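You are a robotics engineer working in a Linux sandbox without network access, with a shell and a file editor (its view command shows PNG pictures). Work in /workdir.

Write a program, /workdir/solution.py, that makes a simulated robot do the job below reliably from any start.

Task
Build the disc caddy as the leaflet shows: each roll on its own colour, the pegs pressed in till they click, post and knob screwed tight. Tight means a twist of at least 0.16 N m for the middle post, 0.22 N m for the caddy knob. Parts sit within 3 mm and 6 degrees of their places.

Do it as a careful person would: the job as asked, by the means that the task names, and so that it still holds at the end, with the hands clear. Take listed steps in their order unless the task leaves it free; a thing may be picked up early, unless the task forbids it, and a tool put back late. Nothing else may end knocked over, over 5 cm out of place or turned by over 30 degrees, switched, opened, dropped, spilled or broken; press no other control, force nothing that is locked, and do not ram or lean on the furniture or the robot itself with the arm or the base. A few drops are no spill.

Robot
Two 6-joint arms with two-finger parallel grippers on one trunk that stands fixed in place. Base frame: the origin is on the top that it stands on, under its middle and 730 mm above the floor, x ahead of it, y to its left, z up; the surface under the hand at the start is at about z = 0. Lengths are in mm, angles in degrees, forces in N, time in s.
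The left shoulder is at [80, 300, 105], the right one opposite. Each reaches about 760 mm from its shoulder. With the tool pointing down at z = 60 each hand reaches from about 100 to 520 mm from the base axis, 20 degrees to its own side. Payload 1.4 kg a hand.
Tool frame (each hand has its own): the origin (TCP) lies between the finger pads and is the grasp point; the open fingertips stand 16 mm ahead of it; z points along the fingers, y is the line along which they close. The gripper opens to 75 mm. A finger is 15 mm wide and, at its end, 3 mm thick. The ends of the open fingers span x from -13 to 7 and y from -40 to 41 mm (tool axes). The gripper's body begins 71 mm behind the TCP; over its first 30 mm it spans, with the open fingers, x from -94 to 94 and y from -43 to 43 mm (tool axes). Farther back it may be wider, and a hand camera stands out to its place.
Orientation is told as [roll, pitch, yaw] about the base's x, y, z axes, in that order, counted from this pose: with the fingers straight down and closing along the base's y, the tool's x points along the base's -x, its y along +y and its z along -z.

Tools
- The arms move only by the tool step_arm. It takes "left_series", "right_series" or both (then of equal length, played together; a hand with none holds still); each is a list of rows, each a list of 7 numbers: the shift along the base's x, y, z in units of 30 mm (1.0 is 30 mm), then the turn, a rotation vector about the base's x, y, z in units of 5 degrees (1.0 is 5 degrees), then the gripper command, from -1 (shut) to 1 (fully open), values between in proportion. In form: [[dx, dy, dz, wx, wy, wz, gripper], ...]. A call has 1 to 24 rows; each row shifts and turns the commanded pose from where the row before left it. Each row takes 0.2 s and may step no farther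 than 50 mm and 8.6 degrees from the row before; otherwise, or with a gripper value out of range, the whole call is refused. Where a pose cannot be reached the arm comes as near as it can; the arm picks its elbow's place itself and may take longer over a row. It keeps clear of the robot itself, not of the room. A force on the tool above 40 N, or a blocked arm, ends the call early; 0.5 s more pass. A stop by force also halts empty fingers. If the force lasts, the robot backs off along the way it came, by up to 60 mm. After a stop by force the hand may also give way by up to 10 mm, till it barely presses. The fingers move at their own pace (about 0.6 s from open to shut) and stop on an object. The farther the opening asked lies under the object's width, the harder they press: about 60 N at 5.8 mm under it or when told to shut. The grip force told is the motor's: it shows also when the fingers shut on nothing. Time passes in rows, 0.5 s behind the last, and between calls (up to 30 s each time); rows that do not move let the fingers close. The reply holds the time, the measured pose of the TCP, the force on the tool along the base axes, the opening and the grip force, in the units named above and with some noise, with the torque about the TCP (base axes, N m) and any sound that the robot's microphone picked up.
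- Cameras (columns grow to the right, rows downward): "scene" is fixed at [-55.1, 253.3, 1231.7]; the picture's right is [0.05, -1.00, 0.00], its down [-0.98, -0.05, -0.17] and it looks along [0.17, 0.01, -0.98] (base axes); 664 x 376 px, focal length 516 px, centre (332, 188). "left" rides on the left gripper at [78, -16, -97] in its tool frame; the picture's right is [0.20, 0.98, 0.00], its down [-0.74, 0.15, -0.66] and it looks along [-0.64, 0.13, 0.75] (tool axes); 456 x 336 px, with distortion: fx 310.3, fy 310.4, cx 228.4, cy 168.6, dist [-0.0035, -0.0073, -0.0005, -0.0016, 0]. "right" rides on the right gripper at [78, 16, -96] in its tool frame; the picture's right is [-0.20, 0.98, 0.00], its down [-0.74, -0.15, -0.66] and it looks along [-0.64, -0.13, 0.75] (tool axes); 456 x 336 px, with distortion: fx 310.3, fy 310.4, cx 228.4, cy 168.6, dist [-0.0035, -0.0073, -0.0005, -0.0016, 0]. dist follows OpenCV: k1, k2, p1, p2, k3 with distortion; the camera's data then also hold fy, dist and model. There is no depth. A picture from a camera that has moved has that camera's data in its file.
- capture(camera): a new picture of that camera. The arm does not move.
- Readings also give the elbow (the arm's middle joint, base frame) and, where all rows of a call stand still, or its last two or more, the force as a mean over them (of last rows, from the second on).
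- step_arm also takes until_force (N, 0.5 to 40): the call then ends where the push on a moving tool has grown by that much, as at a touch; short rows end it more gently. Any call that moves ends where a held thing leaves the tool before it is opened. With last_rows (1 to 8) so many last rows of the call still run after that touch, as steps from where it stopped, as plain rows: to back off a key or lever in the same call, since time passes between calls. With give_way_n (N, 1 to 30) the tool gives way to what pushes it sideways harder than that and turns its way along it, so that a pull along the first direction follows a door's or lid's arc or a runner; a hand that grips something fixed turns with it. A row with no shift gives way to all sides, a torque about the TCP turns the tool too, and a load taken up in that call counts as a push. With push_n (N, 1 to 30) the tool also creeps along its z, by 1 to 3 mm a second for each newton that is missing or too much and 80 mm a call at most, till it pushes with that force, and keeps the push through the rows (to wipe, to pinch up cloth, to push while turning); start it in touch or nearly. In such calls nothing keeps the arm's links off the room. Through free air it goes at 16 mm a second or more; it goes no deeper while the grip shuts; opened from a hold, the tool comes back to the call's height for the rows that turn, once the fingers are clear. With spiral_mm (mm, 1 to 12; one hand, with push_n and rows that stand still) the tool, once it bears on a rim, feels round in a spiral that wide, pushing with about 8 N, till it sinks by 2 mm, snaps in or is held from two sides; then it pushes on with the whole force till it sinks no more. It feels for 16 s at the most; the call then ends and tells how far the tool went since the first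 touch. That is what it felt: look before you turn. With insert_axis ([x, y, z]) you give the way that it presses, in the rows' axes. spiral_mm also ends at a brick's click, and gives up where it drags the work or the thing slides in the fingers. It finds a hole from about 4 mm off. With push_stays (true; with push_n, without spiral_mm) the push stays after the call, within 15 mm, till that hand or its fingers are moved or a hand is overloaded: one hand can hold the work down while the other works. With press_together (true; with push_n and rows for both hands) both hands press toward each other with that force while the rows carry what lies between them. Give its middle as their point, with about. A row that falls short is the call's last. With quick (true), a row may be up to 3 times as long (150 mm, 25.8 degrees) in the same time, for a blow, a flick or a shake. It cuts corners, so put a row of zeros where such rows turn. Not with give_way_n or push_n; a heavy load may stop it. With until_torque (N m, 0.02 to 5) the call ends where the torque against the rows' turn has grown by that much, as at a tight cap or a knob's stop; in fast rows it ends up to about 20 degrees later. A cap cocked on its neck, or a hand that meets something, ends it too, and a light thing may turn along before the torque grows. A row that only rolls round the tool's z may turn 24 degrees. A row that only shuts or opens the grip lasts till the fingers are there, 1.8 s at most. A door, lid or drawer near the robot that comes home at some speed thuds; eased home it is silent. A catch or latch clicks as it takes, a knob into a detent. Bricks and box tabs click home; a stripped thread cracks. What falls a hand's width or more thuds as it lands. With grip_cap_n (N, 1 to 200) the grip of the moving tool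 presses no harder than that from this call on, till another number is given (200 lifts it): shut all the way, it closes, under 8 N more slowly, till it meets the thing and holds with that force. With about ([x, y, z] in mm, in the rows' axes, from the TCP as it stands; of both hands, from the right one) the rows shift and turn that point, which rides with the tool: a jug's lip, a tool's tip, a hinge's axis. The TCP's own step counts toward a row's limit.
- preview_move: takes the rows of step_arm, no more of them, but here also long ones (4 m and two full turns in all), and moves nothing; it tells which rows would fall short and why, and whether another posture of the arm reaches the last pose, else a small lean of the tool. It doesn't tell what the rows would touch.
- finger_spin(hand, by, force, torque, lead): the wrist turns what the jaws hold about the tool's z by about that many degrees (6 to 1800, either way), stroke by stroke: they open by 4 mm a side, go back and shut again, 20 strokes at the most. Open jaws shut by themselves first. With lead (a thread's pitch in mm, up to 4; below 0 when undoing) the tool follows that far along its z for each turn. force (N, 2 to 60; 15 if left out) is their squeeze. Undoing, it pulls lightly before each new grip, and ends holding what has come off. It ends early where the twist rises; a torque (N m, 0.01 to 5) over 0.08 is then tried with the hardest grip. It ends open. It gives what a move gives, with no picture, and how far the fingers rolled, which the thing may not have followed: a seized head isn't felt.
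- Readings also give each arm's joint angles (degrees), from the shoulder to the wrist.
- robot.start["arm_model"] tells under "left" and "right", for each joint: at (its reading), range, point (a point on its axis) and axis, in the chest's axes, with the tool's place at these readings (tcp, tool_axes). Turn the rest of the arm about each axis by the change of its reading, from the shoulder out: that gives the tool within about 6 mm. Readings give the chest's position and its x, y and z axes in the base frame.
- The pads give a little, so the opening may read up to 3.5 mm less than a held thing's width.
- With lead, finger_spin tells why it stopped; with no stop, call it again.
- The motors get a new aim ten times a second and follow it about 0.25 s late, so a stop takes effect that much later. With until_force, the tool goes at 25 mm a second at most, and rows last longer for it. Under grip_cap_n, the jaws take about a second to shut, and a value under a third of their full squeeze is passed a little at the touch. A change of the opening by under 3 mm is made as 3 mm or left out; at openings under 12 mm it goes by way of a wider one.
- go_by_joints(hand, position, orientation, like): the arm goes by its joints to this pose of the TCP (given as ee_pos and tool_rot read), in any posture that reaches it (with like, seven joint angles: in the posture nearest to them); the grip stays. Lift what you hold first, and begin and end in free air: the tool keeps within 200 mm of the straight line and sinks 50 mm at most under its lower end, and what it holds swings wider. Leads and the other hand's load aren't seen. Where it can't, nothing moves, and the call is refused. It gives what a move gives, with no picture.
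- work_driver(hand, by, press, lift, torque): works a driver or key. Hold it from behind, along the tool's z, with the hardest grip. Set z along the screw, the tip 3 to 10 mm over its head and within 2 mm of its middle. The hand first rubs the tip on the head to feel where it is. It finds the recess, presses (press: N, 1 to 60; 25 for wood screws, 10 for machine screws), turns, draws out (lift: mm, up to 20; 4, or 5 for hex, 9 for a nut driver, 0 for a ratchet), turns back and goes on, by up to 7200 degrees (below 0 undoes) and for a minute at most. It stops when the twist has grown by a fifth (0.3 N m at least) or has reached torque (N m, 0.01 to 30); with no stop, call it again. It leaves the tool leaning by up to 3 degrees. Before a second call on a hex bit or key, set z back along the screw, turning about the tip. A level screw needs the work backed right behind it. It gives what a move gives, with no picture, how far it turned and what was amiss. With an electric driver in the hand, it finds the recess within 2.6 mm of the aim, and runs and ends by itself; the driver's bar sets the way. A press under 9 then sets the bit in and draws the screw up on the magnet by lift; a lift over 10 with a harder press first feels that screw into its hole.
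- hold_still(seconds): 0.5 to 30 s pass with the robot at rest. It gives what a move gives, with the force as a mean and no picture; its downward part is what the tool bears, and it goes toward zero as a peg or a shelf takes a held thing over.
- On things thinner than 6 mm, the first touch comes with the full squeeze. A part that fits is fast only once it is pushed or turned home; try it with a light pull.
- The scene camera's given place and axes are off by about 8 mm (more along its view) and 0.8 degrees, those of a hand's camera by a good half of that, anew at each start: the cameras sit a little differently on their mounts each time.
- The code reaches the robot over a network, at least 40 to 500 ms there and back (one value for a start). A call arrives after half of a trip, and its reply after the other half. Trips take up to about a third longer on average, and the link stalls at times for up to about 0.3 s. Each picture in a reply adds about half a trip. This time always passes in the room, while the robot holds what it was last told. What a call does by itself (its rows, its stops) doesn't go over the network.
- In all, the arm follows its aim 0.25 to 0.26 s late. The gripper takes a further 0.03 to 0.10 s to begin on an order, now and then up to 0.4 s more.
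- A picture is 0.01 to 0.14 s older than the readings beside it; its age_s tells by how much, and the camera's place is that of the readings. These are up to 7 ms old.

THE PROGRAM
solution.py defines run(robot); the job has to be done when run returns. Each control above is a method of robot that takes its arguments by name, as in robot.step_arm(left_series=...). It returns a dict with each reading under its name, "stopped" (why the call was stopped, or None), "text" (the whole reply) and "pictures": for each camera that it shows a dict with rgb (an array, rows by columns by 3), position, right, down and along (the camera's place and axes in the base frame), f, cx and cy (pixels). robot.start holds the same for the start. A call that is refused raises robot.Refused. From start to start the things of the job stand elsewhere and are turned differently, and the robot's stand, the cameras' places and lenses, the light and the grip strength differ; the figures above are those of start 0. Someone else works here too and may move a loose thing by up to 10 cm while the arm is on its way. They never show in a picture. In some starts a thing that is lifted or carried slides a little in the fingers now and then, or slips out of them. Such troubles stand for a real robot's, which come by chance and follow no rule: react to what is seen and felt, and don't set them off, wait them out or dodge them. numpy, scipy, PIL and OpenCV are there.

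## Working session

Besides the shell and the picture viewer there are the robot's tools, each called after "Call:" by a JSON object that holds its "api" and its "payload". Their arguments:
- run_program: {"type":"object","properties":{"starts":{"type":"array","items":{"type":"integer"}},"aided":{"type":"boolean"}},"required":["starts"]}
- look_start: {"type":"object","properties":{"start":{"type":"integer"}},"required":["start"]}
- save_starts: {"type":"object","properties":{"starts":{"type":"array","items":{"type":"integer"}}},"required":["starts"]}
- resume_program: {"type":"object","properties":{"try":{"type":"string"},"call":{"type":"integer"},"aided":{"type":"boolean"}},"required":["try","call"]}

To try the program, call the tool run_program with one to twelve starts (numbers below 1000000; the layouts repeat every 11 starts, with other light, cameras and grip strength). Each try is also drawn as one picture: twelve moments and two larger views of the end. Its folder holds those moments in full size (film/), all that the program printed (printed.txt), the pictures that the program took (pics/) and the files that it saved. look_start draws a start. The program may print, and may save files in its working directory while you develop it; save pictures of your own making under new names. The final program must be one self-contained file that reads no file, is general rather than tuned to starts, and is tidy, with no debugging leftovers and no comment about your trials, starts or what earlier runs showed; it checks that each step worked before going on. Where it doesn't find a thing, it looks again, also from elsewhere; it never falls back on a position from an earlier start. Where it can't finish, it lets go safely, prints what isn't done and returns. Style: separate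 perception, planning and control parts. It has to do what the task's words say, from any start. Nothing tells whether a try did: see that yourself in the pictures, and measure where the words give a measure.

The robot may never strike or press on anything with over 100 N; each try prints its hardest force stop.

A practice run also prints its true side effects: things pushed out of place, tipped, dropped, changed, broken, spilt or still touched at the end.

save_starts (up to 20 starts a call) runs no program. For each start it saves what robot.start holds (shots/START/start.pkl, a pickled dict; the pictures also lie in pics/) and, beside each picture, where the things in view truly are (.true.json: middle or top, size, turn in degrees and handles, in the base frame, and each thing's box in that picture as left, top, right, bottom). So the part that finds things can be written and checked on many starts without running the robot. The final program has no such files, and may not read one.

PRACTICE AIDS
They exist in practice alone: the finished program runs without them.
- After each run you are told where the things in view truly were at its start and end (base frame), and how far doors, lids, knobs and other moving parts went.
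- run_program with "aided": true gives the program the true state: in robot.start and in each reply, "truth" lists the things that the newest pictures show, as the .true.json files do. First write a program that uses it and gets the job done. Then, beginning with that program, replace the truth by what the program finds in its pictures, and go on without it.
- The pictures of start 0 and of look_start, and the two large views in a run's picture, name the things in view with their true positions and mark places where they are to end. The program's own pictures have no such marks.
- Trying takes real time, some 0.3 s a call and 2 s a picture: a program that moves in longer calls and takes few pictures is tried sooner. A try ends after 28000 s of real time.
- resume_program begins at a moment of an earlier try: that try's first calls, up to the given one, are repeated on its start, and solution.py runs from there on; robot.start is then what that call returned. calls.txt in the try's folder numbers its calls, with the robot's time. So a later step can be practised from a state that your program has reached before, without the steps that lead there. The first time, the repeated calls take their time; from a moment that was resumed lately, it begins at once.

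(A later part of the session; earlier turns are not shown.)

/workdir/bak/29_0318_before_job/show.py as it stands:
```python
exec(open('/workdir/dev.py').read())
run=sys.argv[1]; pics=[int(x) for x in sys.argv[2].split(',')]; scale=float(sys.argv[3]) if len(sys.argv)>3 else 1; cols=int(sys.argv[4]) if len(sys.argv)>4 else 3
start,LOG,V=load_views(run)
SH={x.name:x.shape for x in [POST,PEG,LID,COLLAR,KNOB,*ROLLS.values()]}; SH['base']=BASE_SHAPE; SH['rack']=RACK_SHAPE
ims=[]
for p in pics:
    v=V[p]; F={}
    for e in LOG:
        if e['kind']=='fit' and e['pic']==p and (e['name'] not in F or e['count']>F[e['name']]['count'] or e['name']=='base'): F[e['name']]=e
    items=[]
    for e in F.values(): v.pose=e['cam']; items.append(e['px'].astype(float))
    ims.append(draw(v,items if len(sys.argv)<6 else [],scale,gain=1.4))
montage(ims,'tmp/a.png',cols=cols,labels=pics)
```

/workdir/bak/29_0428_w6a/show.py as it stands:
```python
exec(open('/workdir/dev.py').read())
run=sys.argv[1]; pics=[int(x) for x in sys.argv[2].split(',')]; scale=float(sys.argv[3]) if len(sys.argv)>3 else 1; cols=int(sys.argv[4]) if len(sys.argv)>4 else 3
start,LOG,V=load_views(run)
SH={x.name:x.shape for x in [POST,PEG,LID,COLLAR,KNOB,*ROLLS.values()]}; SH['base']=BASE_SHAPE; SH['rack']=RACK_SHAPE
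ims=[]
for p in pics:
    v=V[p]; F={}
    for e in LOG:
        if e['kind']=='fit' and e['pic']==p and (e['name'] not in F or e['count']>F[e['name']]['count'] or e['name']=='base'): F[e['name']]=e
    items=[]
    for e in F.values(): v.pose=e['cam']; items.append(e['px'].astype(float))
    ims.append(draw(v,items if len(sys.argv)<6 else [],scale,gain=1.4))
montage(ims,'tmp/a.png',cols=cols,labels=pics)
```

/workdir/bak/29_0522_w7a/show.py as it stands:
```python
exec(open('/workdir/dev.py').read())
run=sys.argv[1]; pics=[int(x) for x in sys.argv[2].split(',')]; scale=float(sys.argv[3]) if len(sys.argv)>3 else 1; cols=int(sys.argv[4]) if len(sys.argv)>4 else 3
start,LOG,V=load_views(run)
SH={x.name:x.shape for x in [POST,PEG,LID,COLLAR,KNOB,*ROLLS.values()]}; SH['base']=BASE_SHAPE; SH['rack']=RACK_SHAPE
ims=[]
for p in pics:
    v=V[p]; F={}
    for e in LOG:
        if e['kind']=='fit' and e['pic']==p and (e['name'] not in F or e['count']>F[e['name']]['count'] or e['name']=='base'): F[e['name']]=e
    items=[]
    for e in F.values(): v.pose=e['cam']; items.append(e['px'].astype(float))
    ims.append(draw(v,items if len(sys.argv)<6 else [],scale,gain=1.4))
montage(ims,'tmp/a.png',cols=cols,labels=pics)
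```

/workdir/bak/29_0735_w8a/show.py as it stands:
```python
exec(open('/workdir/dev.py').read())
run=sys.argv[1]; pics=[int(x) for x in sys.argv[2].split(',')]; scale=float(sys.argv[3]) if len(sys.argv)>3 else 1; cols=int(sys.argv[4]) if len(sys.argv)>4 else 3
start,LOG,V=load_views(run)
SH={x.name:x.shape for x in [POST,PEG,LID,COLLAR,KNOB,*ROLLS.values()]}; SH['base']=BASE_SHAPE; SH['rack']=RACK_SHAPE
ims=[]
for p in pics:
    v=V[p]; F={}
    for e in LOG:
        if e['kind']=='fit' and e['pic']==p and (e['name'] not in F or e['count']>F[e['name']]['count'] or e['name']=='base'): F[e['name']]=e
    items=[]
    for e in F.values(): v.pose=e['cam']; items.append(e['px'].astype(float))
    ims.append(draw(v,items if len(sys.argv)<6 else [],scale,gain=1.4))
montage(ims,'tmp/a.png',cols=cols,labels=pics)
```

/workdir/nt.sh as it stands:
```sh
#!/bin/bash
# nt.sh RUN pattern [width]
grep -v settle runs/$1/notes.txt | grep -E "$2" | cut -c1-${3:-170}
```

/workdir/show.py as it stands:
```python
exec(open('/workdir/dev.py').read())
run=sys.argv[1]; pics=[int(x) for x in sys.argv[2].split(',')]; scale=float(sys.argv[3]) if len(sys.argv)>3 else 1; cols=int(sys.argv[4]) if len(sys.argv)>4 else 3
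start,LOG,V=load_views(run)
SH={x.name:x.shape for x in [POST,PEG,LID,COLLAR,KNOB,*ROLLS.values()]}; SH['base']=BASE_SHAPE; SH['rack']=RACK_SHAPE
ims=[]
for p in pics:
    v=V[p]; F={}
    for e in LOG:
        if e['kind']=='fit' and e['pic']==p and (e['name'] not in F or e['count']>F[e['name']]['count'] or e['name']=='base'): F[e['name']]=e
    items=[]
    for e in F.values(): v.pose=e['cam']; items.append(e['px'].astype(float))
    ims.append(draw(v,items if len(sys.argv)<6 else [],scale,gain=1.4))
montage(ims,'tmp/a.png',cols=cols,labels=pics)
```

Call:
{"api": "run_program", "payload": {"starts": [25,26,27,28,29,30,31,32,33,34,35,36]}}

```text
start 25: the program ran to its end; ended at 1264 s after 828 calls; force stops 0; side effects: none; picture: runs/042_start25/film.png
truly, at the start (base frame, mm): caddy base middle [297.0, 276.0, 18.0], turned -91.0 degrees; disc roll middle [321.0, 17.0, 24.0], turned 86.0 degrees; disc roll middle [115.0, 109.0, 24.0], turned 126.0 degrees; disc roll middle [290.0, 112.0, 24.0], turned 83.0 degrees; disc roll middle [209.0, 62.0, 24.0], turned 102.0 degrees; disc roll middle [372.0, 121.0, 24.0], turned 73.0 degrees; caddy lid middle [401.0, 532.0, 13.0], turned 95.0 degrees; brass collar middle [393.0, 35.0, 8.0], turned 101.0 degrees; guide peg middle [146.0, 588.0, 48.0], turned 95.0 degrees; guide peg middle [149.0, 548.0, 48.0], turned 95.0 degrees; guide peg middle [153.0, 508.0, 48.0], turned 95.0 degrees; guide peg middle [156.0, 468.0, 48.0], turned 95.0 degrees; guide peg middle [194.0, 592.0, 48.0], turned 95.0 degrees; guide peg middle [197.0, 552.0, 48.0], turned 95.0 degrees; guide peg middle [201.0, 512.0, 48.0], turned 95.0 degrees; middle post middle [353.0, -58.0, 72.0], turned 91.0 degrees
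truly, at the end (base frame, mm): caddy base middle [297.0, 276.0, 18.0], turned -92.0 degrees; disc roll middle [239.0, 278.0, 46.0], turned 7.0 degrees; disc roll middle [278.0, 223.0, 46.0], turned 132.0 degrees; disc roll middle [343.0, 241.0, 46.0], turned 126.0 degrees; disc roll middle [343.0, 310.0, 46.0], turned 163.0 degrees; disc roll middle [279.0, 332.0, 46.0], turned 157.0 degrees; caddy lid middle [297.0, 276.0, 127.0], turned 53.0 degrees; brass collar middle [296.0, 276.0, 148.0], turned 134.0 degrees; guide peg middle [349.0, 205.0, 64.0], turned -65.0 degrees; guide peg middle [245.0, 204.0, 64.0], turned -7.0 degrees; guide peg middle [212.0, 303.0, 64.0], turned -35.0 degrees; guide peg middle [296.0, 365.0, 64.0], turned 37.0 degrees; guide peg middle [353.0, 344.0, 64.0], turned 75.0 degrees; guide peg middle [380.0, 304.0, 64.0], turned -93.0 degrees; guide peg middle [379.0, 244.0, 64.0], turned 55.0 degrees; guide peg middle [291.0, 188.0, 64.0], turned 8.0 degrees
Trouble: the blue roll is not where it was
The caddy is built.

start 26: the program ran to its end; ended at 1276 s after 859 calls; force stops 0; side effects: none; picture: runs/042_start26/film.png
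truly, at the start (base frame, mm): caddy base middle [318.0, 265.0, 18.0], turned -88.0 degrees; disc roll middle [307.0, -5.0, 24.0], turned 89.0 degrees; disc roll middle [124.0, 135.0, 24.0], turned 84.0 degrees; disc roll middle [205.0, 107.0, 24.0], turned 104.0 degrees; disc roll middle [221.0, -4.0, 24.0], turned 100.0 degrees; disc roll middle [295.0, 74.0, 24.0], turned 96.0 degrees; caddy lid middle [432.0, 516.0, 13.0], turned 93.0 degrees; brass collar middle [397.0, 6.0, 8.0], turned 122.0 degrees; guide peg middle [171.0, 592.0, 48.0], turned 66.0 degrees; guide peg middle [155.0, 556.0, 48.0], turned 66.0 degrees; guide peg middle [138.0, 519.0, 48.0], turned 66.0 degrees; guide peg middle [122.0, 483.0, 48.0], turned 66.0 degrees; guide peg middle [105.0, 447.0, 48.0], turned 66.0 degrees; guide peg middle [215.0, 573.0, 48.0], turned 66.0 degrees; guide peg middle [199.0, 536.0, 48.0], turned 66.0 degrees; middle post middle [336.0, -73.0, 72.0], turned 68.0 degrees
truly, at the end (base frame, mm): caddy base middle [318.0, 265.0, 18.0], turned -88.0 degrees; disc roll middle [260.0, 264.0, 46.0], turned 16.0 degrees; disc roll middle [301.0, 210.0, 46.0], turned 121.0 degrees; disc roll middle [366.0, 231.0, 46.0], turned 87.0 degrees; disc roll middle [364.0, 300.0, 46.0], turned 160.0 degrees; disc roll middle [299.0, 319.0, 46.0], turned -148.0 degrees; caddy lid middle [318.0, 265.0, 127.0], turned 58.0 degrees; brass collar middle [317.0, 264.0, 148.0], turned 147.0 degrees; guide peg middle [399.0, 298.0, 64.0], turned 26.0 degrees; guide peg middle [375.0, 197.0, 64.0], turned -27.0 degrees; guide peg middle [271.0, 190.0, 64.0], turned -39.0 degrees; guide peg middle [232.0, 286.0, 64.0], turned 14.0 degrees; guide peg middle [311.0, 353.0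, 64.0], turned -37.0 degrees; guide peg middle [402.0, 238.0, 64.0], turned 7.0 degrees; guide peg middle [318.0, 177.0, 64.0], turned -25.0 degrees; guide peg middle [234.0, 238.0, 64.0], turned -22.0 degrees
The caddy is built.

start 27: the program ran to its end; ended at 1313 s after 801 calls; force stops 0; side effects: none; picture: runs/042_start27/film.png
truly, at the start (base frame, mm): caddy base middle [298.0, 257.0, 18.0], turned -81.0 degrees; disc roll middle [337.0, -38.0, 24.0], turned 119.0 degrees; disc roll middle [122.0, 160.0, 24.0], turned 117.0 degrees; disc roll middle [252.0, 74.0, 24.0], turned 88.0 degrees; disc roll middle [156.0, 62.0, 24.0], turned 56.0 degrees; disc roll middle [370.0, 69.0, 24.0], turned 111.0 degrees; caddy lid middle [414.0, 531.0, 13.0], turned 82.0 degrees; brass collar middle [436.0, 86.0, 8.0], turned 100.0 degrees; guide peg middle [184.0, 581.0, 48.0], turned 58.0 degrees; guide peg middle [163.0, 548.0, 48.0], turned 58.0 degrees; guide peg middle [141.0, 514.0, 48.0], turned 58.0 degrees; guide peg middle [120.0, 480.0, 48.0], turned 58.0 degrees; guide peg middle [98.0, 447.0, 48.0], turned 58.0 degrees; guide peg middle [225.0, 556.0, 48.0], turned 58.0 degrees; guide peg middle [203.0, 522.0, 48.0], turned 58.0 degrees; middle post middle [437.0, -74.0, 72.0], turned 79.0 degrees
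truly, at the end (base frame, mm): caddy base middle [298.0, 257.0, 18.0], turned -81.0 degrees; disc roll middle [240.0, 248.0, 46.0], turned 39.0 degrees; disc roll middle [289.0, 199.0, 46.0], turned 158.0 degrees; disc roll middle [349.0, 231.0, 46.0], turned 148.0 degrees; disc roll middle [338.0, 298.0, 46.0], turned 131.0 degrees; disc roll middle [271.0, 309.0, 46.0], turned -136.0 degrees; caddy lid middle [298.0, 257.0, 127.0], turned 39.0 degrees; brass collar middle [298.0, 257.0, 148.0], turned 101.0 degrees; guide peg middle [375.0, 300.0, 64.0], turned 1.0 degrees; guide peg middle [362.0, 197.0, 64.0], turned -27.0 degrees; guide peg middle [261.0, 177.0, 64.0], turned -42.0 degrees; guide peg middle [210.0, 267.0, 64.0], turned -69.0 degrees; guide peg middle [280.0, 343.0, 64.0], turned -36.0 degrees; guide peg middle [384.0, 240.0, 64.0], turned 17.0 degrees; guide peg middle [308.0, 169.0, 64.0], turned -25.0 degrees; guide peg middle [218.0, 219.0, 64.0], turned -25.0 degrees
The caddy is built.

start 28: the program ran to its end; ended at 1097 s after 636 calls; force stops 0; side effects: none; picture: runs/042_start28/film.png
truly, at the start (base frame, mm): caddy base middle [248.0, 312.0, 18.0], turned -97.0 degrees; disc roll middle [270.0, 44.0, 24.0], turned 84.0 degrees; disc roll middle [156.0, 136.0, 24.0], turned 78.0 degrees; disc roll middle [254.0, 148.0, 24.0], turned 94.0 degrees; disc roll middle [190.0, 52.0, 24.0], turned 84.0 degrees; disc roll middle [374.0, 140.0, 24.0], turned 101.0 degrees; caddy lid middle [385.0, 576.0, 13.0], turned 86.0 degrees; brass collar middle [352.0, 52.0, 8.0], turned 107.0 degrees; guide peg middle [95.0, 658.0, 48.0], turned 104.0 degrees; guide peg middle [105.0, 619.0, 48.0], turned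 104.0 degrees; guide peg middle [114.0, 581.0, 48.0], turned 104.0 degrees; guide peg middle [124.0, 542.0, 48.0], turned 104.0 degrees; guide peg middle [134.0, 503.0, 48.0], turned 104.0 degrees; guide peg middle [141.0, 670.0, 48.0], turned 104.0 degrees; guide peg middle [151.0, 631.0, 48.0], turned 104.0 degrees; guide peg middle [161.0, 592.0, 48.0], turned 104.0 degrees
truly, at the end (base frame, mm): caddy base middle [248.0, 312.0, 18.0], turned -97.0 degrees; disc roll middle [191.0, 320.0, 46.0], turned -117.0 degrees; disc roll middle [223.0, 259.0, 46.0], turned 63.0 degrees; disc roll middle [290.0, 272.0, 46.0], turned 55.0 degrees; disc roll middle [299.0, 340.0, 46.0], turned 140.0 degrees; disc roll middle [236.0, 368.0, 46.0], turned -171.0 degrees; caddy lid middle [385.0, 576.0, 13.0], turned 86.0 degrees; brass collar middle [352.0, 52.0, 8.0], turned 107.0 degrees; guide peg middle [294.0, 236.0, 64.0], turned -81.0 degrees; guide peg middle [190.0, 245.0, 64.0], turned 30.0 degrees; guide peg middle [167.0, 347.0, 64.0], turned 87.0 degrees; guide peg middle [334.0, 332.0, 64.0], turned -101.0 degrees; guide peg middle [326.0, 271.0, 64.0], turned 68.0 degrees; guide peg middle [234.0, 225.0, 64.0], turned 8.0 degrees; guide peg middle [159.0, 299.0, 70.0], turned 75.0 degrees; guide peg middle [180.0, 514.0, 48.0], turned 104.0 degrees
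Trouble: stopped on the way: stopped in row 1 (left hand): the held thing left the tool; the commanded pose is now the measured one
Trouble: stopped on the way: stopped in row 5 (left hand): the held thing left the tool; the commanded pose is now the measured one
Trouble: the peg did not click
Trouble: the peg is not where it was
Trouble: the peg is not where it was
Trouble: the peg is not where it was
Trouble: the peg is not where it was
Trouble: the peg is not where it was
Trouble: the peg is not where it was
Trouble: the peg is not where it was
Giving up: too much trouble with one step
Not done: peg, peg, peg, peg, lid, collar, knob

start 29: the program ran to its end; ended at 1411 s after 838 calls; force stops 0; side effects: none; picture: runs/042_start29/film.png
truly, at the start (base frame, mm): caddy base middle [281.0, 265.0, 18.0], turned -92.0 degrees; disc roll middle [305.0, 21.0, 24.0], turned 81.0 degrees; disc roll middle [94.0, 136.0, 24.0], turned 126.0 degrees; disc roll middle [303.0, 98.0, 24.0], turned 82.0 degrees; disc roll middle [195.0, -8.0, 24.0], turned 98.0 degrees; disc roll middle [392.0, 84.0, 24.0], turned 108.0 degrees; caddy lid middle [406.0, 522.0, 13.0], turned 89.0 degrees; brass collar middle [399.0, 4.0, 8.0], turned 110.0 degrees; guide peg middle [208.0, 626.0, 48.0], turned 69.0 degrees; guide peg middle [194.0, 589.0, 48.0], turned 69.0 degrees; guide peg middle [180.0, 552.0, 48.0], turned 69.0 degrees; guide peg middle [165.0, 514.0, 48.0], turned 69.0 degrees; guide peg middle [151.0, 477.0, 48.0], turned 69.0 degrees; guide peg middle [253.0, 609.0, 48.0], turned 69.0 degrees; guide peg middle [239.0, 572.0, 48.0], turned 69.0 degrees; guide peg middle [224.0, 534.0, 48.0], turned 69.0 degrees
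truly, at the end (base frame, mm): caddy base middle [281.0, 265.0, 18.0], turned -92.0 degrees; disc roll middle [223.0, 268.0, 46.0], turned -1.0 degrees; disc roll middle [261.0, 212.0, 46.0], turned 173.0 degrees; disc roll middle [328.0, 230.0, 46.0], turned 122.0 degrees; disc roll middle [330.0, 297.0, 46.0], turned 166.0 degrees; disc roll middle [266.0, 321.0, 46.0], turned -153.0 degrees; caddy lid middle [280.0, 265.0, 127.0], turned 47.0 degrees; brass collar middle [281.0, 265.0, 148.0], turned 147.0 degrees; guide peg middle [365.0, 293.0, 64.0], turned 79.0 degrees; guide peg middle [333.0, 194.0, 64.0], turned 2.0 degrees; guide peg middle [229.0, 194.0, 64.0], turned -31.0 degrees; guide peg middle [197.0, 293.0, 64.0], turned -65.0 degrees; guide peg middle [281.0, 354.0, 64.0], turned 13.0 degrees; guide peg middle [363.0, 232.0, 64.0], turned 55.0 degrees; guide peg middle [274.0, 177.0, 64.0], turned -20.0 degrees; guide peg middle [195.0, 244.0, 64.0], turned 69.0 degrees
Trouble: the knob is not where it was
The caddy is built.

start 30: the program ran to its end; ended at 1437 s after 850 calls; force stops 0; side effects: none; picture: runs/042_start30/film.png
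truly, at the start (base frame, mm): caddy base middle [283.0, 153.0, 18.0], turned -83.0 degrees; disc roll middle [295.0, -97.0, 24.0], turned 89.0 degrees; disc roll middle [106.0, 83.0, 24.0], turned 96.0 degrees; disc roll middle [264.0, -15.0, 24.0], turned 115.0 degrees; disc roll middle [159.0, -103.0, 24.0], turned 69.0 degrees; disc roll middle [368.0, -12.0, 24.0], turned 88.0 degrees; caddy lid middle [419.0, 441.0, 13.0], turned 86.0 degrees; brass collar middle [385.0, -79.0, 8.0], turned 109.0 degrees; guide peg middle [146.0, 507.0, 48.0], turned 112.0 degrees; guide peg middle [161.0, 470.0, 48.0], turned 112.0 degrees; guide peg middle [176.0, 433.0, 48.0], turned 112.0 degrees; guide peg middle [192.0, 396.0, 48.0], turned 112.0 degrees; guide peg middle [207.0, 359.0, 48.0], turned 112.0 degrees; guide peg middle [190.0, 525.0, 48.0], turned 112.0 degrees; guide peg middle [205.0, 488.0, 48.0], turned 112.0 degrees; guide peg middle [221.0, 451.0, 48.0], turned 112.0 degrees
truly, at the end (base frame, mm): caddy base middle [282.0, 154.0, 18.0], turned -82.0 degrees; disc roll middle [225.0, 146.0, 46.0], turned 16.0 degrees; disc roll middle [273.0, 96.0, 46.0], turned 111.0 degrees; disc roll middle [334.0, 127.0, 46.0], turned 104.0 degrees; disc roll middle [323.0, 194.0, 46.0], turned 148.0 degrees; disc roll middle [257.0, 206.0, 46.0], turned -153.0 degrees; caddy lid middle [283.0, 153.0, 127.0], turned 33.0 degrees; brass collar middle [282.0, 154.0, 148.0], turned 117.0 degrees; guide peg middle [327.0, 230.0, 64.0], turned 79.0 degrees; guide peg middle [224.0, 220.0, 64.0], turned 52.0 degrees; guide peg middle [201.0, 118.0, 64.0], turned -2.0 degrees; guide peg middle [291.0, 66.0, 64.0], turned 20.0 degrees; guide peg middle [369.0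, 134.0, 64.0], turned 22.0 degrees; guide peg middle [360.0, 195.0, 64.0], turned 112.0 degrees; guide peg middle [268.0, 241.0, 64.0], turned 43.0 degrees; guide peg middle [195.0, 166.0, 64.0], turned -1.0 degrees
Trouble: the base is not where it was
The caddy is built.

start 31: the program ran to its end; ended at 668 s after 382 calls; force stops 0; side effects: none; picture: runs/042_start31/film.png
truly, at the start (base frame, mm): caddy base middle [260.0, 47.0, 18.0], turned -88.0 degrees; disc roll middle [294.0, -179.0, 24.0], turned 75.0 degrees; disc roll middle [154.0, -114.0, 24.0], turned 102.0 degrees; disc roll middle [291.0, -107.0, 24.0], turned 88.0 degrees; disc roll middle [396.0, -104.0, 24.0], turned 94.0 degrees; caddy lid middle [482.0, 301.0, 13.0], turned 99.0 degrees; brass collar middle [375.0, -166.0, 8.0], turned 85.0 degrees; guide peg middle [200.0, 376.0, 48.0], turned 74.0 degrees; guide peg middle [189.0, 338.0, 48.0], turned 74.0 degrees; guide peg middle [177.0, 299.0, 48.0], turned 74.0 degrees; guide peg middle [166.0, 261.0, 48.0], turned 74.0 degrees; guide peg middle [155.0, 222.0, 48.0], turned 74.0 degrees; guide peg middle [246.0, 362.0, 48.0], turned 74.0 degrees; guide peg middle [235.0, 324.0, 48.0], turned 74.0 degrees; guide peg middle [223.0, 286.0, 48.0], turned 74.0 degrees; guide peg middle [212.0, 247.0, 48.0], turned 74.0 degrees
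truly, at the end (base frame, mm): caddy base middle [260.0, 47.0, 18.0], turned -88.0 degrees; disc roll middle [203.0, 47.0, 46.0], turned 149.0 degrees; disc roll middle [154.0, -114.0, 24.0], turned 102.0 degrees; disc roll middle [361.0, 177.0, 24.0], turned 126.0 degrees; disc roll middle [168.0, -195.0, 24.0], turned 83.0 degrees; disc roll middle [242.0, 102.0, 46.0], turned 91.0 degrees; caddy lid middle [482.0, 301.0, 13.0], turned 99.0 degrees; brass collar middle [375.0, -166.0, 8.0], turned 85.0 degrees; guide peg middle [200.0, 376.0, 48.0], turned 74.0 degrees; guide peg middle [189.0, 338.0, 48.0], turned 74.0 degrees; guide peg middle [177.0, 299.0, 48.0], turned 74.0 degrees; guide peg middle [166.0, 261.0, 48.0], turned 74.0 degrees; guide peg middle [155.0, 222.0, 48.0], turned 74.0 degrees; guide peg middle [246.0, 362.0, 48.0], turned 74.0 degrees; guide peg middle [235.0, 324.0, 48.0], turned 74.0 degrees; guide peg middle [223.0, 286.0, 48.0], turned 74.0 degrees
Trouble: the base is not where it was
Trouble: the base is not found
Trouble: the base is not found
Trouble: the base is not found
Trouble: the base is not found
Trouble: the base is not found
Trouble: the base is not found
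Trouble: the base is not found
Giving up: too much trouble with one step
Not done: green roll, white roll, yellow roll, peg, peg, peg, peg, peg, peg, peg, peg, peg, peg, lid, collar, knob

start 32: the program ran to its end; ended at 1185 s after 846 calls; force stops 0; side effects: none; picture: runs/042_start32/film.png
truly, at the start (base frame, mm): caddy base middle [297.0, 262.0, 18.0], turned -93.0 degrees; disc roll middle [290.0, 10.0, 24.0], turned 77.0 degrees; disc roll middle [125.0, 133.0, 24.0], turned 101.0 degrees; disc roll middle [273.0, 84.0, 24.0], turned 86.0 degrees; disc roll middle [187.0, 2.0, 24.0], turned 50.0 degrees; disc roll middle [384.0, 95.0, 24.0], turned 72.0 degrees; caddy lid middle [433.0, 531.0, 13.0], turned 90.0 degrees; brass collar middle [352.0, -2.0, 8.0], turned 79.0 degrees; guide peg middle [121.0, 588.0, 48.0], turned 108.0 degrees; guide peg middle [133.0, 550.0, 48.0], turned 108.0 degrees; guide peg middle [146.0, 512.0, 48.0], turned 108.0 degrees; guide peg middle [158.0, 474.0, 48.0], turned 108.0 degrees; guide peg middle [167.0, 603.0, 48.0], turned 108.0 degrees; guide peg middle [179.0, 565.0, 48.0], turned 108.0 degrees; guide peg middle [191.0, 527.0, 48.0], turned 108.0 degrees; guide peg middle [204.0, 489.0, 48.0], turned 108.0 degrees
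truly, at the end (base frame, mm): caddy base middle [297.0, 262.0, 18.0], turned -93.0 degrees; disc roll middle [239.0, 265.0, 46.0], turned -1.0 degrees; disc roll middle [275.0, 209.0, 46.0], turned 128.0 degrees; disc roll middle [341.0, 224.0, 46.0], turned 133.0 degrees; disc roll middle [346.0, 293.0, 46.0], turned 118.0 degrees; disc roll middle [282.0, 317.0, 46.0], turned 169.0 degrees; caddy lid middle [297.0, 262.0, 127.0], turned 49.0 degrees; brass collar middle [352.0, -2.0, 8.0], turned 79.0 degrees; guide peg middle [347.0, 190.0, 64.0], turned 32.0 degrees; guide peg middle [243.0, 192.0, 64.0], turned 40.0 degrees; guide peg middle [213.0, 291.0, 64.0], turned -22.0 degrees; guide peg middle [298.0, 350.0, 64.0], turned 52.0 degrees; guide peg middle [355.0, 328.0, 64.0], turned 63.0 degrees; guide peg middle [381.0, 288.0, 64.0], turned 85.0 degrees; guide peg middle [378.0, 227.0, 64.0], turned 42.0 degrees; guide peg middle [289.0, 174.0, 64.0], turned 17.0 degrees
Trouble: stopped on the way: out of reach
Trouble: stopped on the way: out of reach
Trouble: stopped on the way: out of reach
Trouble: stopped on the way: out of reach
Trouble: stopped on the way: out of reach
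Trouble: stopped on the way: out of reach
Trouble: stopped on the way: out of reach
Trouble: stopped on the way: out of reach
Giving up: too much trouble with one step
Not done: collar, knob

start 33: the program ran to its end; ended at 1551 s after 806 calls; force stops 0; side effects: none; picture: runs/042_start33/film.png
truly, at the start (base frame, mm): caddy base middle [283.0, 427.0, 18.0], turned -92.0 degrees; disc roll middle [227.0, 147.0, 24.0], turned 96.0 degrees; disc roll middle [172.0, 244.0, 24.0], turned 96.0 degrees; disc roll middle [243.0, 248.0, 24.0], turned 85.0 degrees; disc roll middle [114.0, 126.0, 24.0], turned 86.0 degrees; disc roll middle [351.0, 251.0, 24.0], turned 100.0 degrees; caddy lid middle [321.0, 715.0, 13.0], turned 97.0 degrees; brass collar middle [365.0, 179.0, 8.0], turned 81.0 degrees; guide peg middle [72.0, 715.0, 48.0], turned 90.0 degrees; guide peg middle [72.0, 675.0, 48.0], turned 90.0 degrees; guide peg middle [72.0, 635.0, 48.0], turned 90.0 degrees; guide peg middle [72.0, 595.0, 48.0], turned 90.0 degrees; guide peg middle [72.0, 555.0, 48.0], turned 90.0 degrees; guide peg middle [120.0, 715.0, 48.0], turned 90.0 degrees; guide peg middle [120.0, 675.0, 48.0], turned 90.0 degrees; guide peg middle [120.0, 635.0, 48.0], turned 90.0 degrees
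truly, at the end (base frame, mm): caddy base middle [283.0, 427.0, 18.0], turned -92.0 degrees; disc roll middle [225.0, 429.0, 46.0], turned 142.0 degrees; disc roll middle [262.0, 372.0, 46.0], turned 104.0 degrees; disc roll middle [311.0, 393.0, 50.0], turned 102.0 degrees; disc roll middle [332.0, 458.0, 46.0], turned 160.0 degrees; disc roll middle [268.0, 483.0, 46.0], turned 176.0 degrees; caddy lid middle [283.0, 426.0, 127.0], turned 68.0 degrees; brass collar middle [283.0, 426.0, 148.0], turned 134.0 degrees; guide peg middle [367.0, 454.0, 64.0], turned -96.0 degrees; guide peg middle [237.0, 502.0, 64.0], turned 57.0 degrees; guide peg middle [197.0, 406.0, 64.0], turned 55.0 degrees; guide peg middle [276.0, 339.0, 65.0], turned 14.0 degrees; guide peg middle [364.0, 393.0, 64.0], turned 12.0 degrees; guide peg middle [340.0, 494.0, 64.0], turned -67.0 degrees; guide peg middle [283.0, 515.0, 64.0], turned 73.0 degrees; guide peg middle [199.0, 455.0, 64.0], turned 53.0 degrees
Trouble: the peg did not click
The caddy is built.

start 34: the program ran to its end; ended at 1427 s after 844 calls; force stops 0; side effects: none; picture: runs/042_start34/film.png
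truly, at the start (base frame, mm): caddy base middle [271.0, 271.0, 18.0], turned -95.0 degrees; disc roll middle [274.0, -3.0, 24.0], turned 86.0 degrees; disc roll middle [100.0, 146.0, 24.0], turned 88.0 degrees; disc roll middle [259.0, 116.0, 24.0], turned 91.0 degrees; disc roll middle [122.0, 42.0, 24.0], turned 100.0 degrees; disc roll middle [364.0, 59.0, 24.0], turned 64.0 degrees; caddy lid middle [434.0, 539.0, 13.0], turned 82.0 degrees; brass collar middle [376.0, -11.0, 8.0], turned 64.0 degrees; guide peg middle [171.0, 600.0, 48.0], turned 96.0 degrees; guide peg middle [175.0, 561.0, 48.0], turned 96.0 degrees; guide peg middle [179.0, 521.0, 48.0], turned 96.0 degrees; guide peg middle [183.0, 481.0, 48.0], turned 96.0 degrees; guide peg middle [187.0, 441.0, 48.0], turned 96.0 degrees; guide peg middle [219.0, 605.0, 48.0], turned 96.0 degrees; guide peg middle [223.0, 565.0, 48.0], turned 96.0 degrees; guide peg middle [227.0, 526.0, 48.0], turned 96.0 degrees
truly, at the end (base frame, mm): caddy base middle [271.0, 271.0, 18.0], turned -95.0 degrees; disc roll middle [214.0, 277.0, 46.0], turned 7.0 degrees; disc roll middle [247.0, 217.0, 46.0], turned 125.0 degrees; disc roll middle [313.0, 233.0, 46.0], turned 135.0 degrees; disc roll middle [321.0, 300.0, 46.0], turned 169.0 degrees; disc roll middle [257.0, 328.0, 46.0], turned 165.0 degrees; caddy lid middle [271.0, 271.0, 127.0], turned 46.0 degrees; brass collar middle [271.0, 271.0, 148.0], turned 105.0 degrees; guide peg middle [319.0, 197.0, 64.0], turned 64.0 degrees; guide peg middle [215.0, 203.0, 64.0], turned 34.0 degrees; guide peg middle [188.0, 303.0, 64.0], turned -29.0 degrees; guide peg middle [275.0, 359.0, 64.0], turned 51.0 degrees; guide peg middle [331.0, 336.0, 64.0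], turned 55.0 degrees; guide peg middle [356.0, 294.0, 64.0], turned 74.0 degrees; guide peg middle [350.0, 234.0, 64.0], turned 36.0 degrees; guide peg middle [260.0, 184.0, 64.0], turned 12.0 degrees
Trouble: the collar does not sit right
The caddy is built.

start 35: the program ran to its end; ended at 680 s after 430 calls; force stops 0; side effects: none; picture: runs/042_start35/film.png
truly, at the start (base frame, mm): caddy base middle [322.0, 357.0, 18.0], turned -95.0 degrees; disc roll middle [296.0, 115.0, 24.0], turned 97.0 degrees; disc roll middle [134.0, 224.0, 24.0], turned 99.0 degrees; disc roll middle [214.0, 187.0, 24.0], turned 93.0 degrees; disc roll middle [107.0, 121.0, 24.0], turned 54.0 degrees; disc roll middle [320.0, 184.0, 24.0], turned 91.0 degrees; caddy lid middle [427.0, 602.0, 13.0], turned 86.0 degrees; brass collar middle [354.0, 70.0, 8.0], turned 82.0 degrees; guide peg middle [164.0, 708.0, 48.0], turned 75.0 degrees; guide peg middle [154.0, 670.0, 48.0], turned 75.0 degrees; guide peg middle [144.0, 631.0, 48.0], turned 75.0 degrees; guide peg middle [133.0, 593.0, 48.0], turned 75.0 degrees; guide peg middle [123.0, 554.0, 48.0], turned 75.0 degrees; guide peg middle [211.0, 696.0, 48.0], turned 75.0 degrees; guide peg middle [200.0, 657.0, 48.0], turned 75.0 degrees; guide peg middle [190.0, 619.0, 48.0], turned 75.0 degrees
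truly, at the end (base frame, mm): caddy base middle [322.0, 357.0, 18.0], turned -95.0 degrees; disc roll middle [265.0, 362.0, 46.0], turned -90.0 degrees; disc roll middle [299.0, 304.0, 47.0], turned -22.0 degrees; disc roll middle [365.0, 318.0, 46.0], turned 162.0 degrees; disc roll middle [371.0, 387.0, 46.0], turned 131.0 degrees; disc roll middle [309.0, 414.0, 46.0], turned 138.0 degrees; caddy lid middle [427.0, 602.0, 13.0], turned 86.0 degrees; brass collar middle [354.0, 70.0, 8.0], turned 82.0 degrees; guide peg middle [399.0, 224.0, 41.0], turned 168.0 degrees; guide peg middle [154.0, 670.0, 48.0], turned 75.0 degrees; guide peg middle [144.0, 631.0, 48.0], turned 75.0 degrees; guide peg middle [133.0, 593.0, 48.0], turned 75.0 degrees; guide peg middle [123.0, 554.0, 48.0], turned 75.0 degrees; guide peg middle [211.0, 696.0, 48.0], turned 75.0 degrees; guide peg middle [200.0, 657.0, 48.0], turned 75.0 degrees; guide peg middle [190.0, 619.0, 48.0], turned 75.0 degrees
Trouble: no clear way to a pose
Trouble: the peg did not click
Trouble: the peg cannot be brought to its place in this grip
Trouble: the peg is not where it was
Trouble: the peg is not where it was
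Trouble: the peg is not where it was
Trouble: the peg is not where it was
Trouble: the peg is not where it was
Trouble: the peg is not where it was
Giving up: too much trouble with one step
Not done: peg, peg, peg, peg, peg, peg, peg, peg, peg, peg, lid, collar, knob

start 36: the program ran to its end; ended at 1319 s after 799 calls; force stops 0; side effects: none; picture: runs/042_start36/film.png
truly, at the start (base frame, mm): caddy base middle [297.0, 276.0, 18.0], turned -91.0 degrees; disc roll middle [321.0, 17.0, 24.0], turned 86.0 degrees; disc roll middle [115.0, 109.0, 24.0], turned 126.0 degrees; disc roll middle [290.0, 112.0, 24.0], turned 83.0 degrees; disc roll middle [209.0, 62.0, 24.0], turned 102.0 degrees; disc roll middle [372.0, 121.0, 24.0], turned 73.0 degrees; caddy lid middle [401.0, 532.0, 13.0], turned 95.0 degrees; brass collar middle [393.0, 35.0, 8.0], turned 101.0 degrees; guide peg middle [146.0, 588.0, 48.0], turned 95.0 degrees; guide peg middle [149.0, 548.0, 48.0], turned 95.0 degrees; guide peg middle [153.0, 508.0, 48.0], turned 95.0 degrees; guide peg middle [156.0, 468.0, 48.0], turned 95.0 degrees; guide peg middle [160.0, 429.0, 48.0], turned 95.0 degrees; guide peg middle [194.0, 592.0, 48.0], turned 95.0 degrees; guide peg middle [197.0, 552.0, 48.0], turned 95.0 degrees; guide peg middle [201.0, 512.0, 48.0], turned 95.0 degrees
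truly, at the end (base frame, mm): caddy base middle [296.0, 276.0, 18.0], turned -91.0 degrees; disc roll middle [238.0, 278.0, 46.0], turned 8.0 degrees; disc roll middle [277.0, 222.0, 46.0], turned 132.0 degrees; disc roll middle [343.0, 241.0, 46.0], turned 126.0 degrees; disc roll middle [345.0, 309.0, 46.0], turned 159.0 degrees; disc roll middle [281.0, 331.0, 46.0], turned 159.0 degrees; caddy lid middle [297.0, 276.0, 127.0], turned 60.0 degrees; brass collar middle [296.0, 276.0, 148.0], turned 134.0 degrees; guide peg middle [349.0, 205.0, 64.0], turned 32.0 degrees; guide peg middle [245.0, 204.0, 64.0], turned 37.0 degrees; guide peg middle [212.0, 303.0, 64.0], turned -35.0 degrees; guide peg middle [296.0, 365.0, 64.0], turned 36.0 degrees; guide peg middle [353.0, 344.0, 64.0], turned 13.0 degrees; guide peg middle [380.0, 304.0, 64.0], turned 58.0 degrees; guide peg middle [379.0, 244.0, 64.0], turned 35.0 degrees; guide peg middle [291.0, 188.0, 65.0], turned 7.0 degrees
Trouble: the blue roll is not where it was
The caddy is built.
```

```bash
cd /workdir && ./nt.sh 042_start33 'TROUBLE|=====|seated|!' 170 | head -60
```

```text
[53 p18 t101] ===== post
[81 p24 t178] seated post [ 0.22 -0.26  3.69 -0.23 -0.24  0.  ] 0.89 171
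[83 p25 t181] seated post [ 0.25 -0.4   3.81 -0.47 -0.3   0.  ] 0.92 208
[110 p26 t251] seated post [ 0.24 -0.07  1.94 -0.13 -0.22  0.  ] 0.85 194
[133 p27 t319] seated post [ 0.04 -0.14 -0.05 -0.03 -0.12  0.  ] 0.86 205
[136 p27 t326]   ! step_arm ['stopped in row 8 (left hand): the torque grew by the amount asked; the commanded pose is now the measured one']
[139 p28 t330] seated post [-0.05  0.17 -0.44 -0.09 -0.12  0.  ] 0.84 185
[145 p28 t341] ===== blue roll
[171 p34 t385] seated blue roll [ 0.72 -0.5   0.66  0.13 -0.12  0.  ] 0.84 208
[171 p34 t385] ===== yellow roll
[197 p40 t428] seated yellow roll [-0.91 -0.4   0.67  0.09 -0.47 -0.  ] 0.86 239
[197 p40 t428] ===== pink roll
[223 p46 t472] seated pink roll [ 0.1  -0.04  0.44 -0.1  -0.02  0.  ] 0.83 241
[223 p46 t472] ===== white roll
[250 p52 t520] seated white roll [-0.65  0.69  0.17  0.14 -0.2   0.  ] 0.88 240
[250 p52 t520] ===== green roll
[279 p58 t568] seated green roll [ 0.44 -0.05  0.26  0.08 -0.17 -0.  ] 0.93 170
[279 p58 t568] ===== peg
[315 p64 t628]   ! step_arm ['heard: snap']
[317 p64 t631] ===== peg
[345 p69 t681]   ! step_arm ['heard: snap']
[347 p69 t684] ===== peg
[378 p75 t732]   ! step_arm ['heard: snap']
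[380 p75 t735] ===== peg
[408 p80 t781]   ! step_arm ['heard: snap']
[410 p80 t784] ===== peg
[436 p85 t826]   ! step_arm ['heard: snap']
[438 p85 t829] ===== peg
[462 p90 t870]   ! step_arm ['heard: snap']
[464 p90 t872] ===== peg
[489 p95 t914]   ! step_arm ['heard: snap']
[491 p95 t917] ===== peg
[516 p100 t960]   ! step_arm ['heard: snap']
[518 p100 t963] ===== peg
[543 p105 t1004]   ! step_arm ['heard: snap']
[545 p105 t1007] ===== peg
[576 p110 t1058] TROUBLE the peg did not click
[610 p115 t1109]   ! step_arm ['heard: snap']
[612 p115 t1112] ===== lid
[643 p122 t1160] seated lid [ 0.02 -0.55  0.66 -0.08 -0.07  0.  ] 0.82 196
[643 p122 t1160] ===== collar
[669 p128 t1201] seated collar [-0.3   0.05  3.3   0.27  0.05 -0.  ] 0.66 43
[669 p128 t1201] ===== knob
[698 p134 t1257] seated knob [ 0.39  1.22  6.95  0.29 -0.37  0.  ] 0.91 96
[700 p135 t1260] seated knob [ 0.37  0.85  6.83  0.14 -0.52  0.01] 0.91 102
[715 p136 t1306] seated knob [ 0.27  1.1   5.63  0.63 -0.46  0.  ] 0.97 109
[730 p137 t1352] seated knob [ 0.41  0.93  4.26  0.53 -0.21 -0.  ] 0.98 110
[745 p138 t1397] seated knob [ 0.35  0.99  3.04  0.48 -0.27  0.  ] 0.96 107
[761 p139 t1442] seated knob [ 0.34  0.84  1.91  0.63 -0.35  0.  ] 0.93 107
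[778 p140 t1490] seated knob [-0.    0.14  0.61 -0.61  0.35 -0.  ] 0.81 90
[793 p140 t1529]   ! step_arm ['stopped in row 5 (left hand): the torque grew by the amount asked; the commanded pose is now the measured one']
[796 p141 t1532] seated knob [ 0.29  0.51 -0.16  0.19  0.04 -0.  ] 0.96 86
```

```bash
cd /workdir && ./nt.sh 042_start31 '.' 170 | grep -n -B22 -A12 'TROUBLE the base is not where' | cut -c1-190
```

```text
126-[230 p51 t429] base [-1.49  2.13  0.16  0.38  0.32 -0.14] 0.77 450
127-[232 p52 t431] held pink roll [-0.03 -0.02  0.01  0.19 -0.03 -0.01] 0.9 249 [-0.03 -0.02  0.    0.19 -0.03 -0.01] 0.9 249
128-[232 p52 t431] base [-0.49 -0.45  0.    0.47  0.16  0.14] 0.69 520
129-[235 p52 t435] aligned 1.8 [ 0.3   0.45 17.14]
130-[236 p52 t436] down 7 [-0.55 -0.29  7.34] [ 0.1 -2.  -0.1]
131-[237 p52 t438] down 2 [ 0.1  -0.03  2.16] [-0.1  0.4  0.7]
132-[238 p52 t439] down -2.5 [0.37 0.48 0.46] [-0.3 -1.3  3.9]
133-[238 p52 t439] found at (0, 0)
134-[241 p53 t441] base [-1.02 -1.25 -0.08  0.4   0.11 -0.16] 0.65 509
135-[241 p53 t441] seated pink roll [ 1.08  0.72  0.63 -0.09  0.02  0.  ] 0.85 257
136-[241 p53 t441] CHECKPOINT 3 call 241
137-[241 p53 t441] grip yellow roll 8 41
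138-[241 p53 t441] ===== yellow roll
139-[241 p53 t441] grip yellow roll 8 41
140-[245 p54 t448] locate yellow roll [2.78 0.26 0.14] 0.94 157 0.69
141-[248 p55 t452] locate yellow roll [-2.22  1.35  0.06] 0.9 282 0.58
142-[250 p56 t454] locate yellow roll [-0.32  0.53  0.61] 0.91 330 0.51
143-[250 p56 t454] grasp miss 2.9083809736802437 [-0.27 -0.15  0.14]
144-[254 p56 t460] opening 49.0 16.3 held [ 4.9  -0.04 51.45]
145-[255 p56 t461] bring yellow roll 42 twist -25
146-[259 p57 t467] held yellow roll [-0.77  0.45 -0.23 -0.02 -0.5   0.  ] 0.9 255 [-0.82  0.46 -0.22 -0.02 -0.6   0.  ] 0.9 254
147-[259 p57 t467] base [ 2.66  0.65 -0.43 -0.24 -0.89  0.87] 0.46 185
148:[259 p57 t467] TROUBLE the base is not where it was
149-[275 p61 t492] base again [ 1.52  0.25  1.7  -0.2   0.14 -0.16] 0.39321608040201006 313
150-[275 p61 t492] TROUBLE the base is not found
151-[290 p65 t517] base again [ 2.18 -1.8   1.73 -0.43  0.42 -0.37] 0.4261006289308176 271
152-[290 p65 t517] TROUBLE the base is not found
153-[305 p69 t542] base again [ 1.57 -0.02  2.08 -0.26  0.08 -0.21] 0.3989962358845671 318
154-[305 p69 t542] TROUBLE the base is not found
155-[321 p73 t567] base again [ 2.13 -2.5   1.98 -0.45  0.33 -0.38] 0.43450479233226835 272
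156-[321 p73 t567] TROUBLE the base is not found
157-[336 p77 t592] base again [ 1.59 -2.65  2.05 -0.43  0.37 -0.43] 0.4319620253164557 273
158-[336 p77 t592] TROUBLE the base is not found
159-[351 p81 t616] base again [ 1.42 -2.33  2.06 -0.42  0.5  -0.36] 0.4370015948963317 274
160-[351 p81 t616] TROUBLE the base is not found
```

```bash
cd /workdir && python show.py 042_start31 51,57,58,60 1.5 2; ./nt.sh 042_start31 '\] base ' 100 | awk '{print $2, $(NF-1), $NF}' | tr '\n' ';'; for r in runs/042_start*; do echo $r $(grep -h '\] base \[' $r/notes.txt | tail -n +2 | awk '{print $(NF-1)}' | sort -n | awk '{a[NR]=$1} END {print a[1],a[2],a[3],a[int(NR/10)],a[int(NR/2)]}'); done
```

```text
p10 0.] 0.7493497469571594;p35 0.78 272;p36 0.8 357;p37 0.85 436;p38 0.87 516;p39 0.86 501;p40 0.86 519;p41 0.86 515;p45 0.8 381;p46 0.77 524;p47 0.73 525;p51 0.77 450;p52 0.69 520;p53 0.65 509;p57 0.46 185;p61 0.39321608040201006 313;p65 0.4261006289308176 271;p69 0.3989962358845671 318;p73 0.43450479233226835 272;p77 0.4319620253164557 273;p81 0.4370015948963317 274;p85 0.40854472630173566 306;runs/042_start25 0.71 0.73 0.74 0.75 0.82
runs/042_start26 0.61 0.61 0.62 0.65 0.73
runs/042_start27 0.7 0.7 0.72 0.75 0.83
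runs/042_start28 0.73 0.73 0.77 0.77 0.84
runs/042_start29 0.6 0.66 0.66 0.69 0.76
runs/042_start30 0.55 0.59 0.65 0.69 0.75
runs/042_start31 0.46 0.65 0.69 0.46 0.78
runs/042_start32 0.61 0.64 0.65 0.67 0.75
runs/042_start33 0.53 0.53 0.54 0.61 0.75
runs/042_start34 0.68 0.69 0.7 0.71 0.8
runs/042_start35 0.74 0.74 0.75 0.74 0.82
runs/042_start36 0.67 0.69 0.71 0.73 0.81
```

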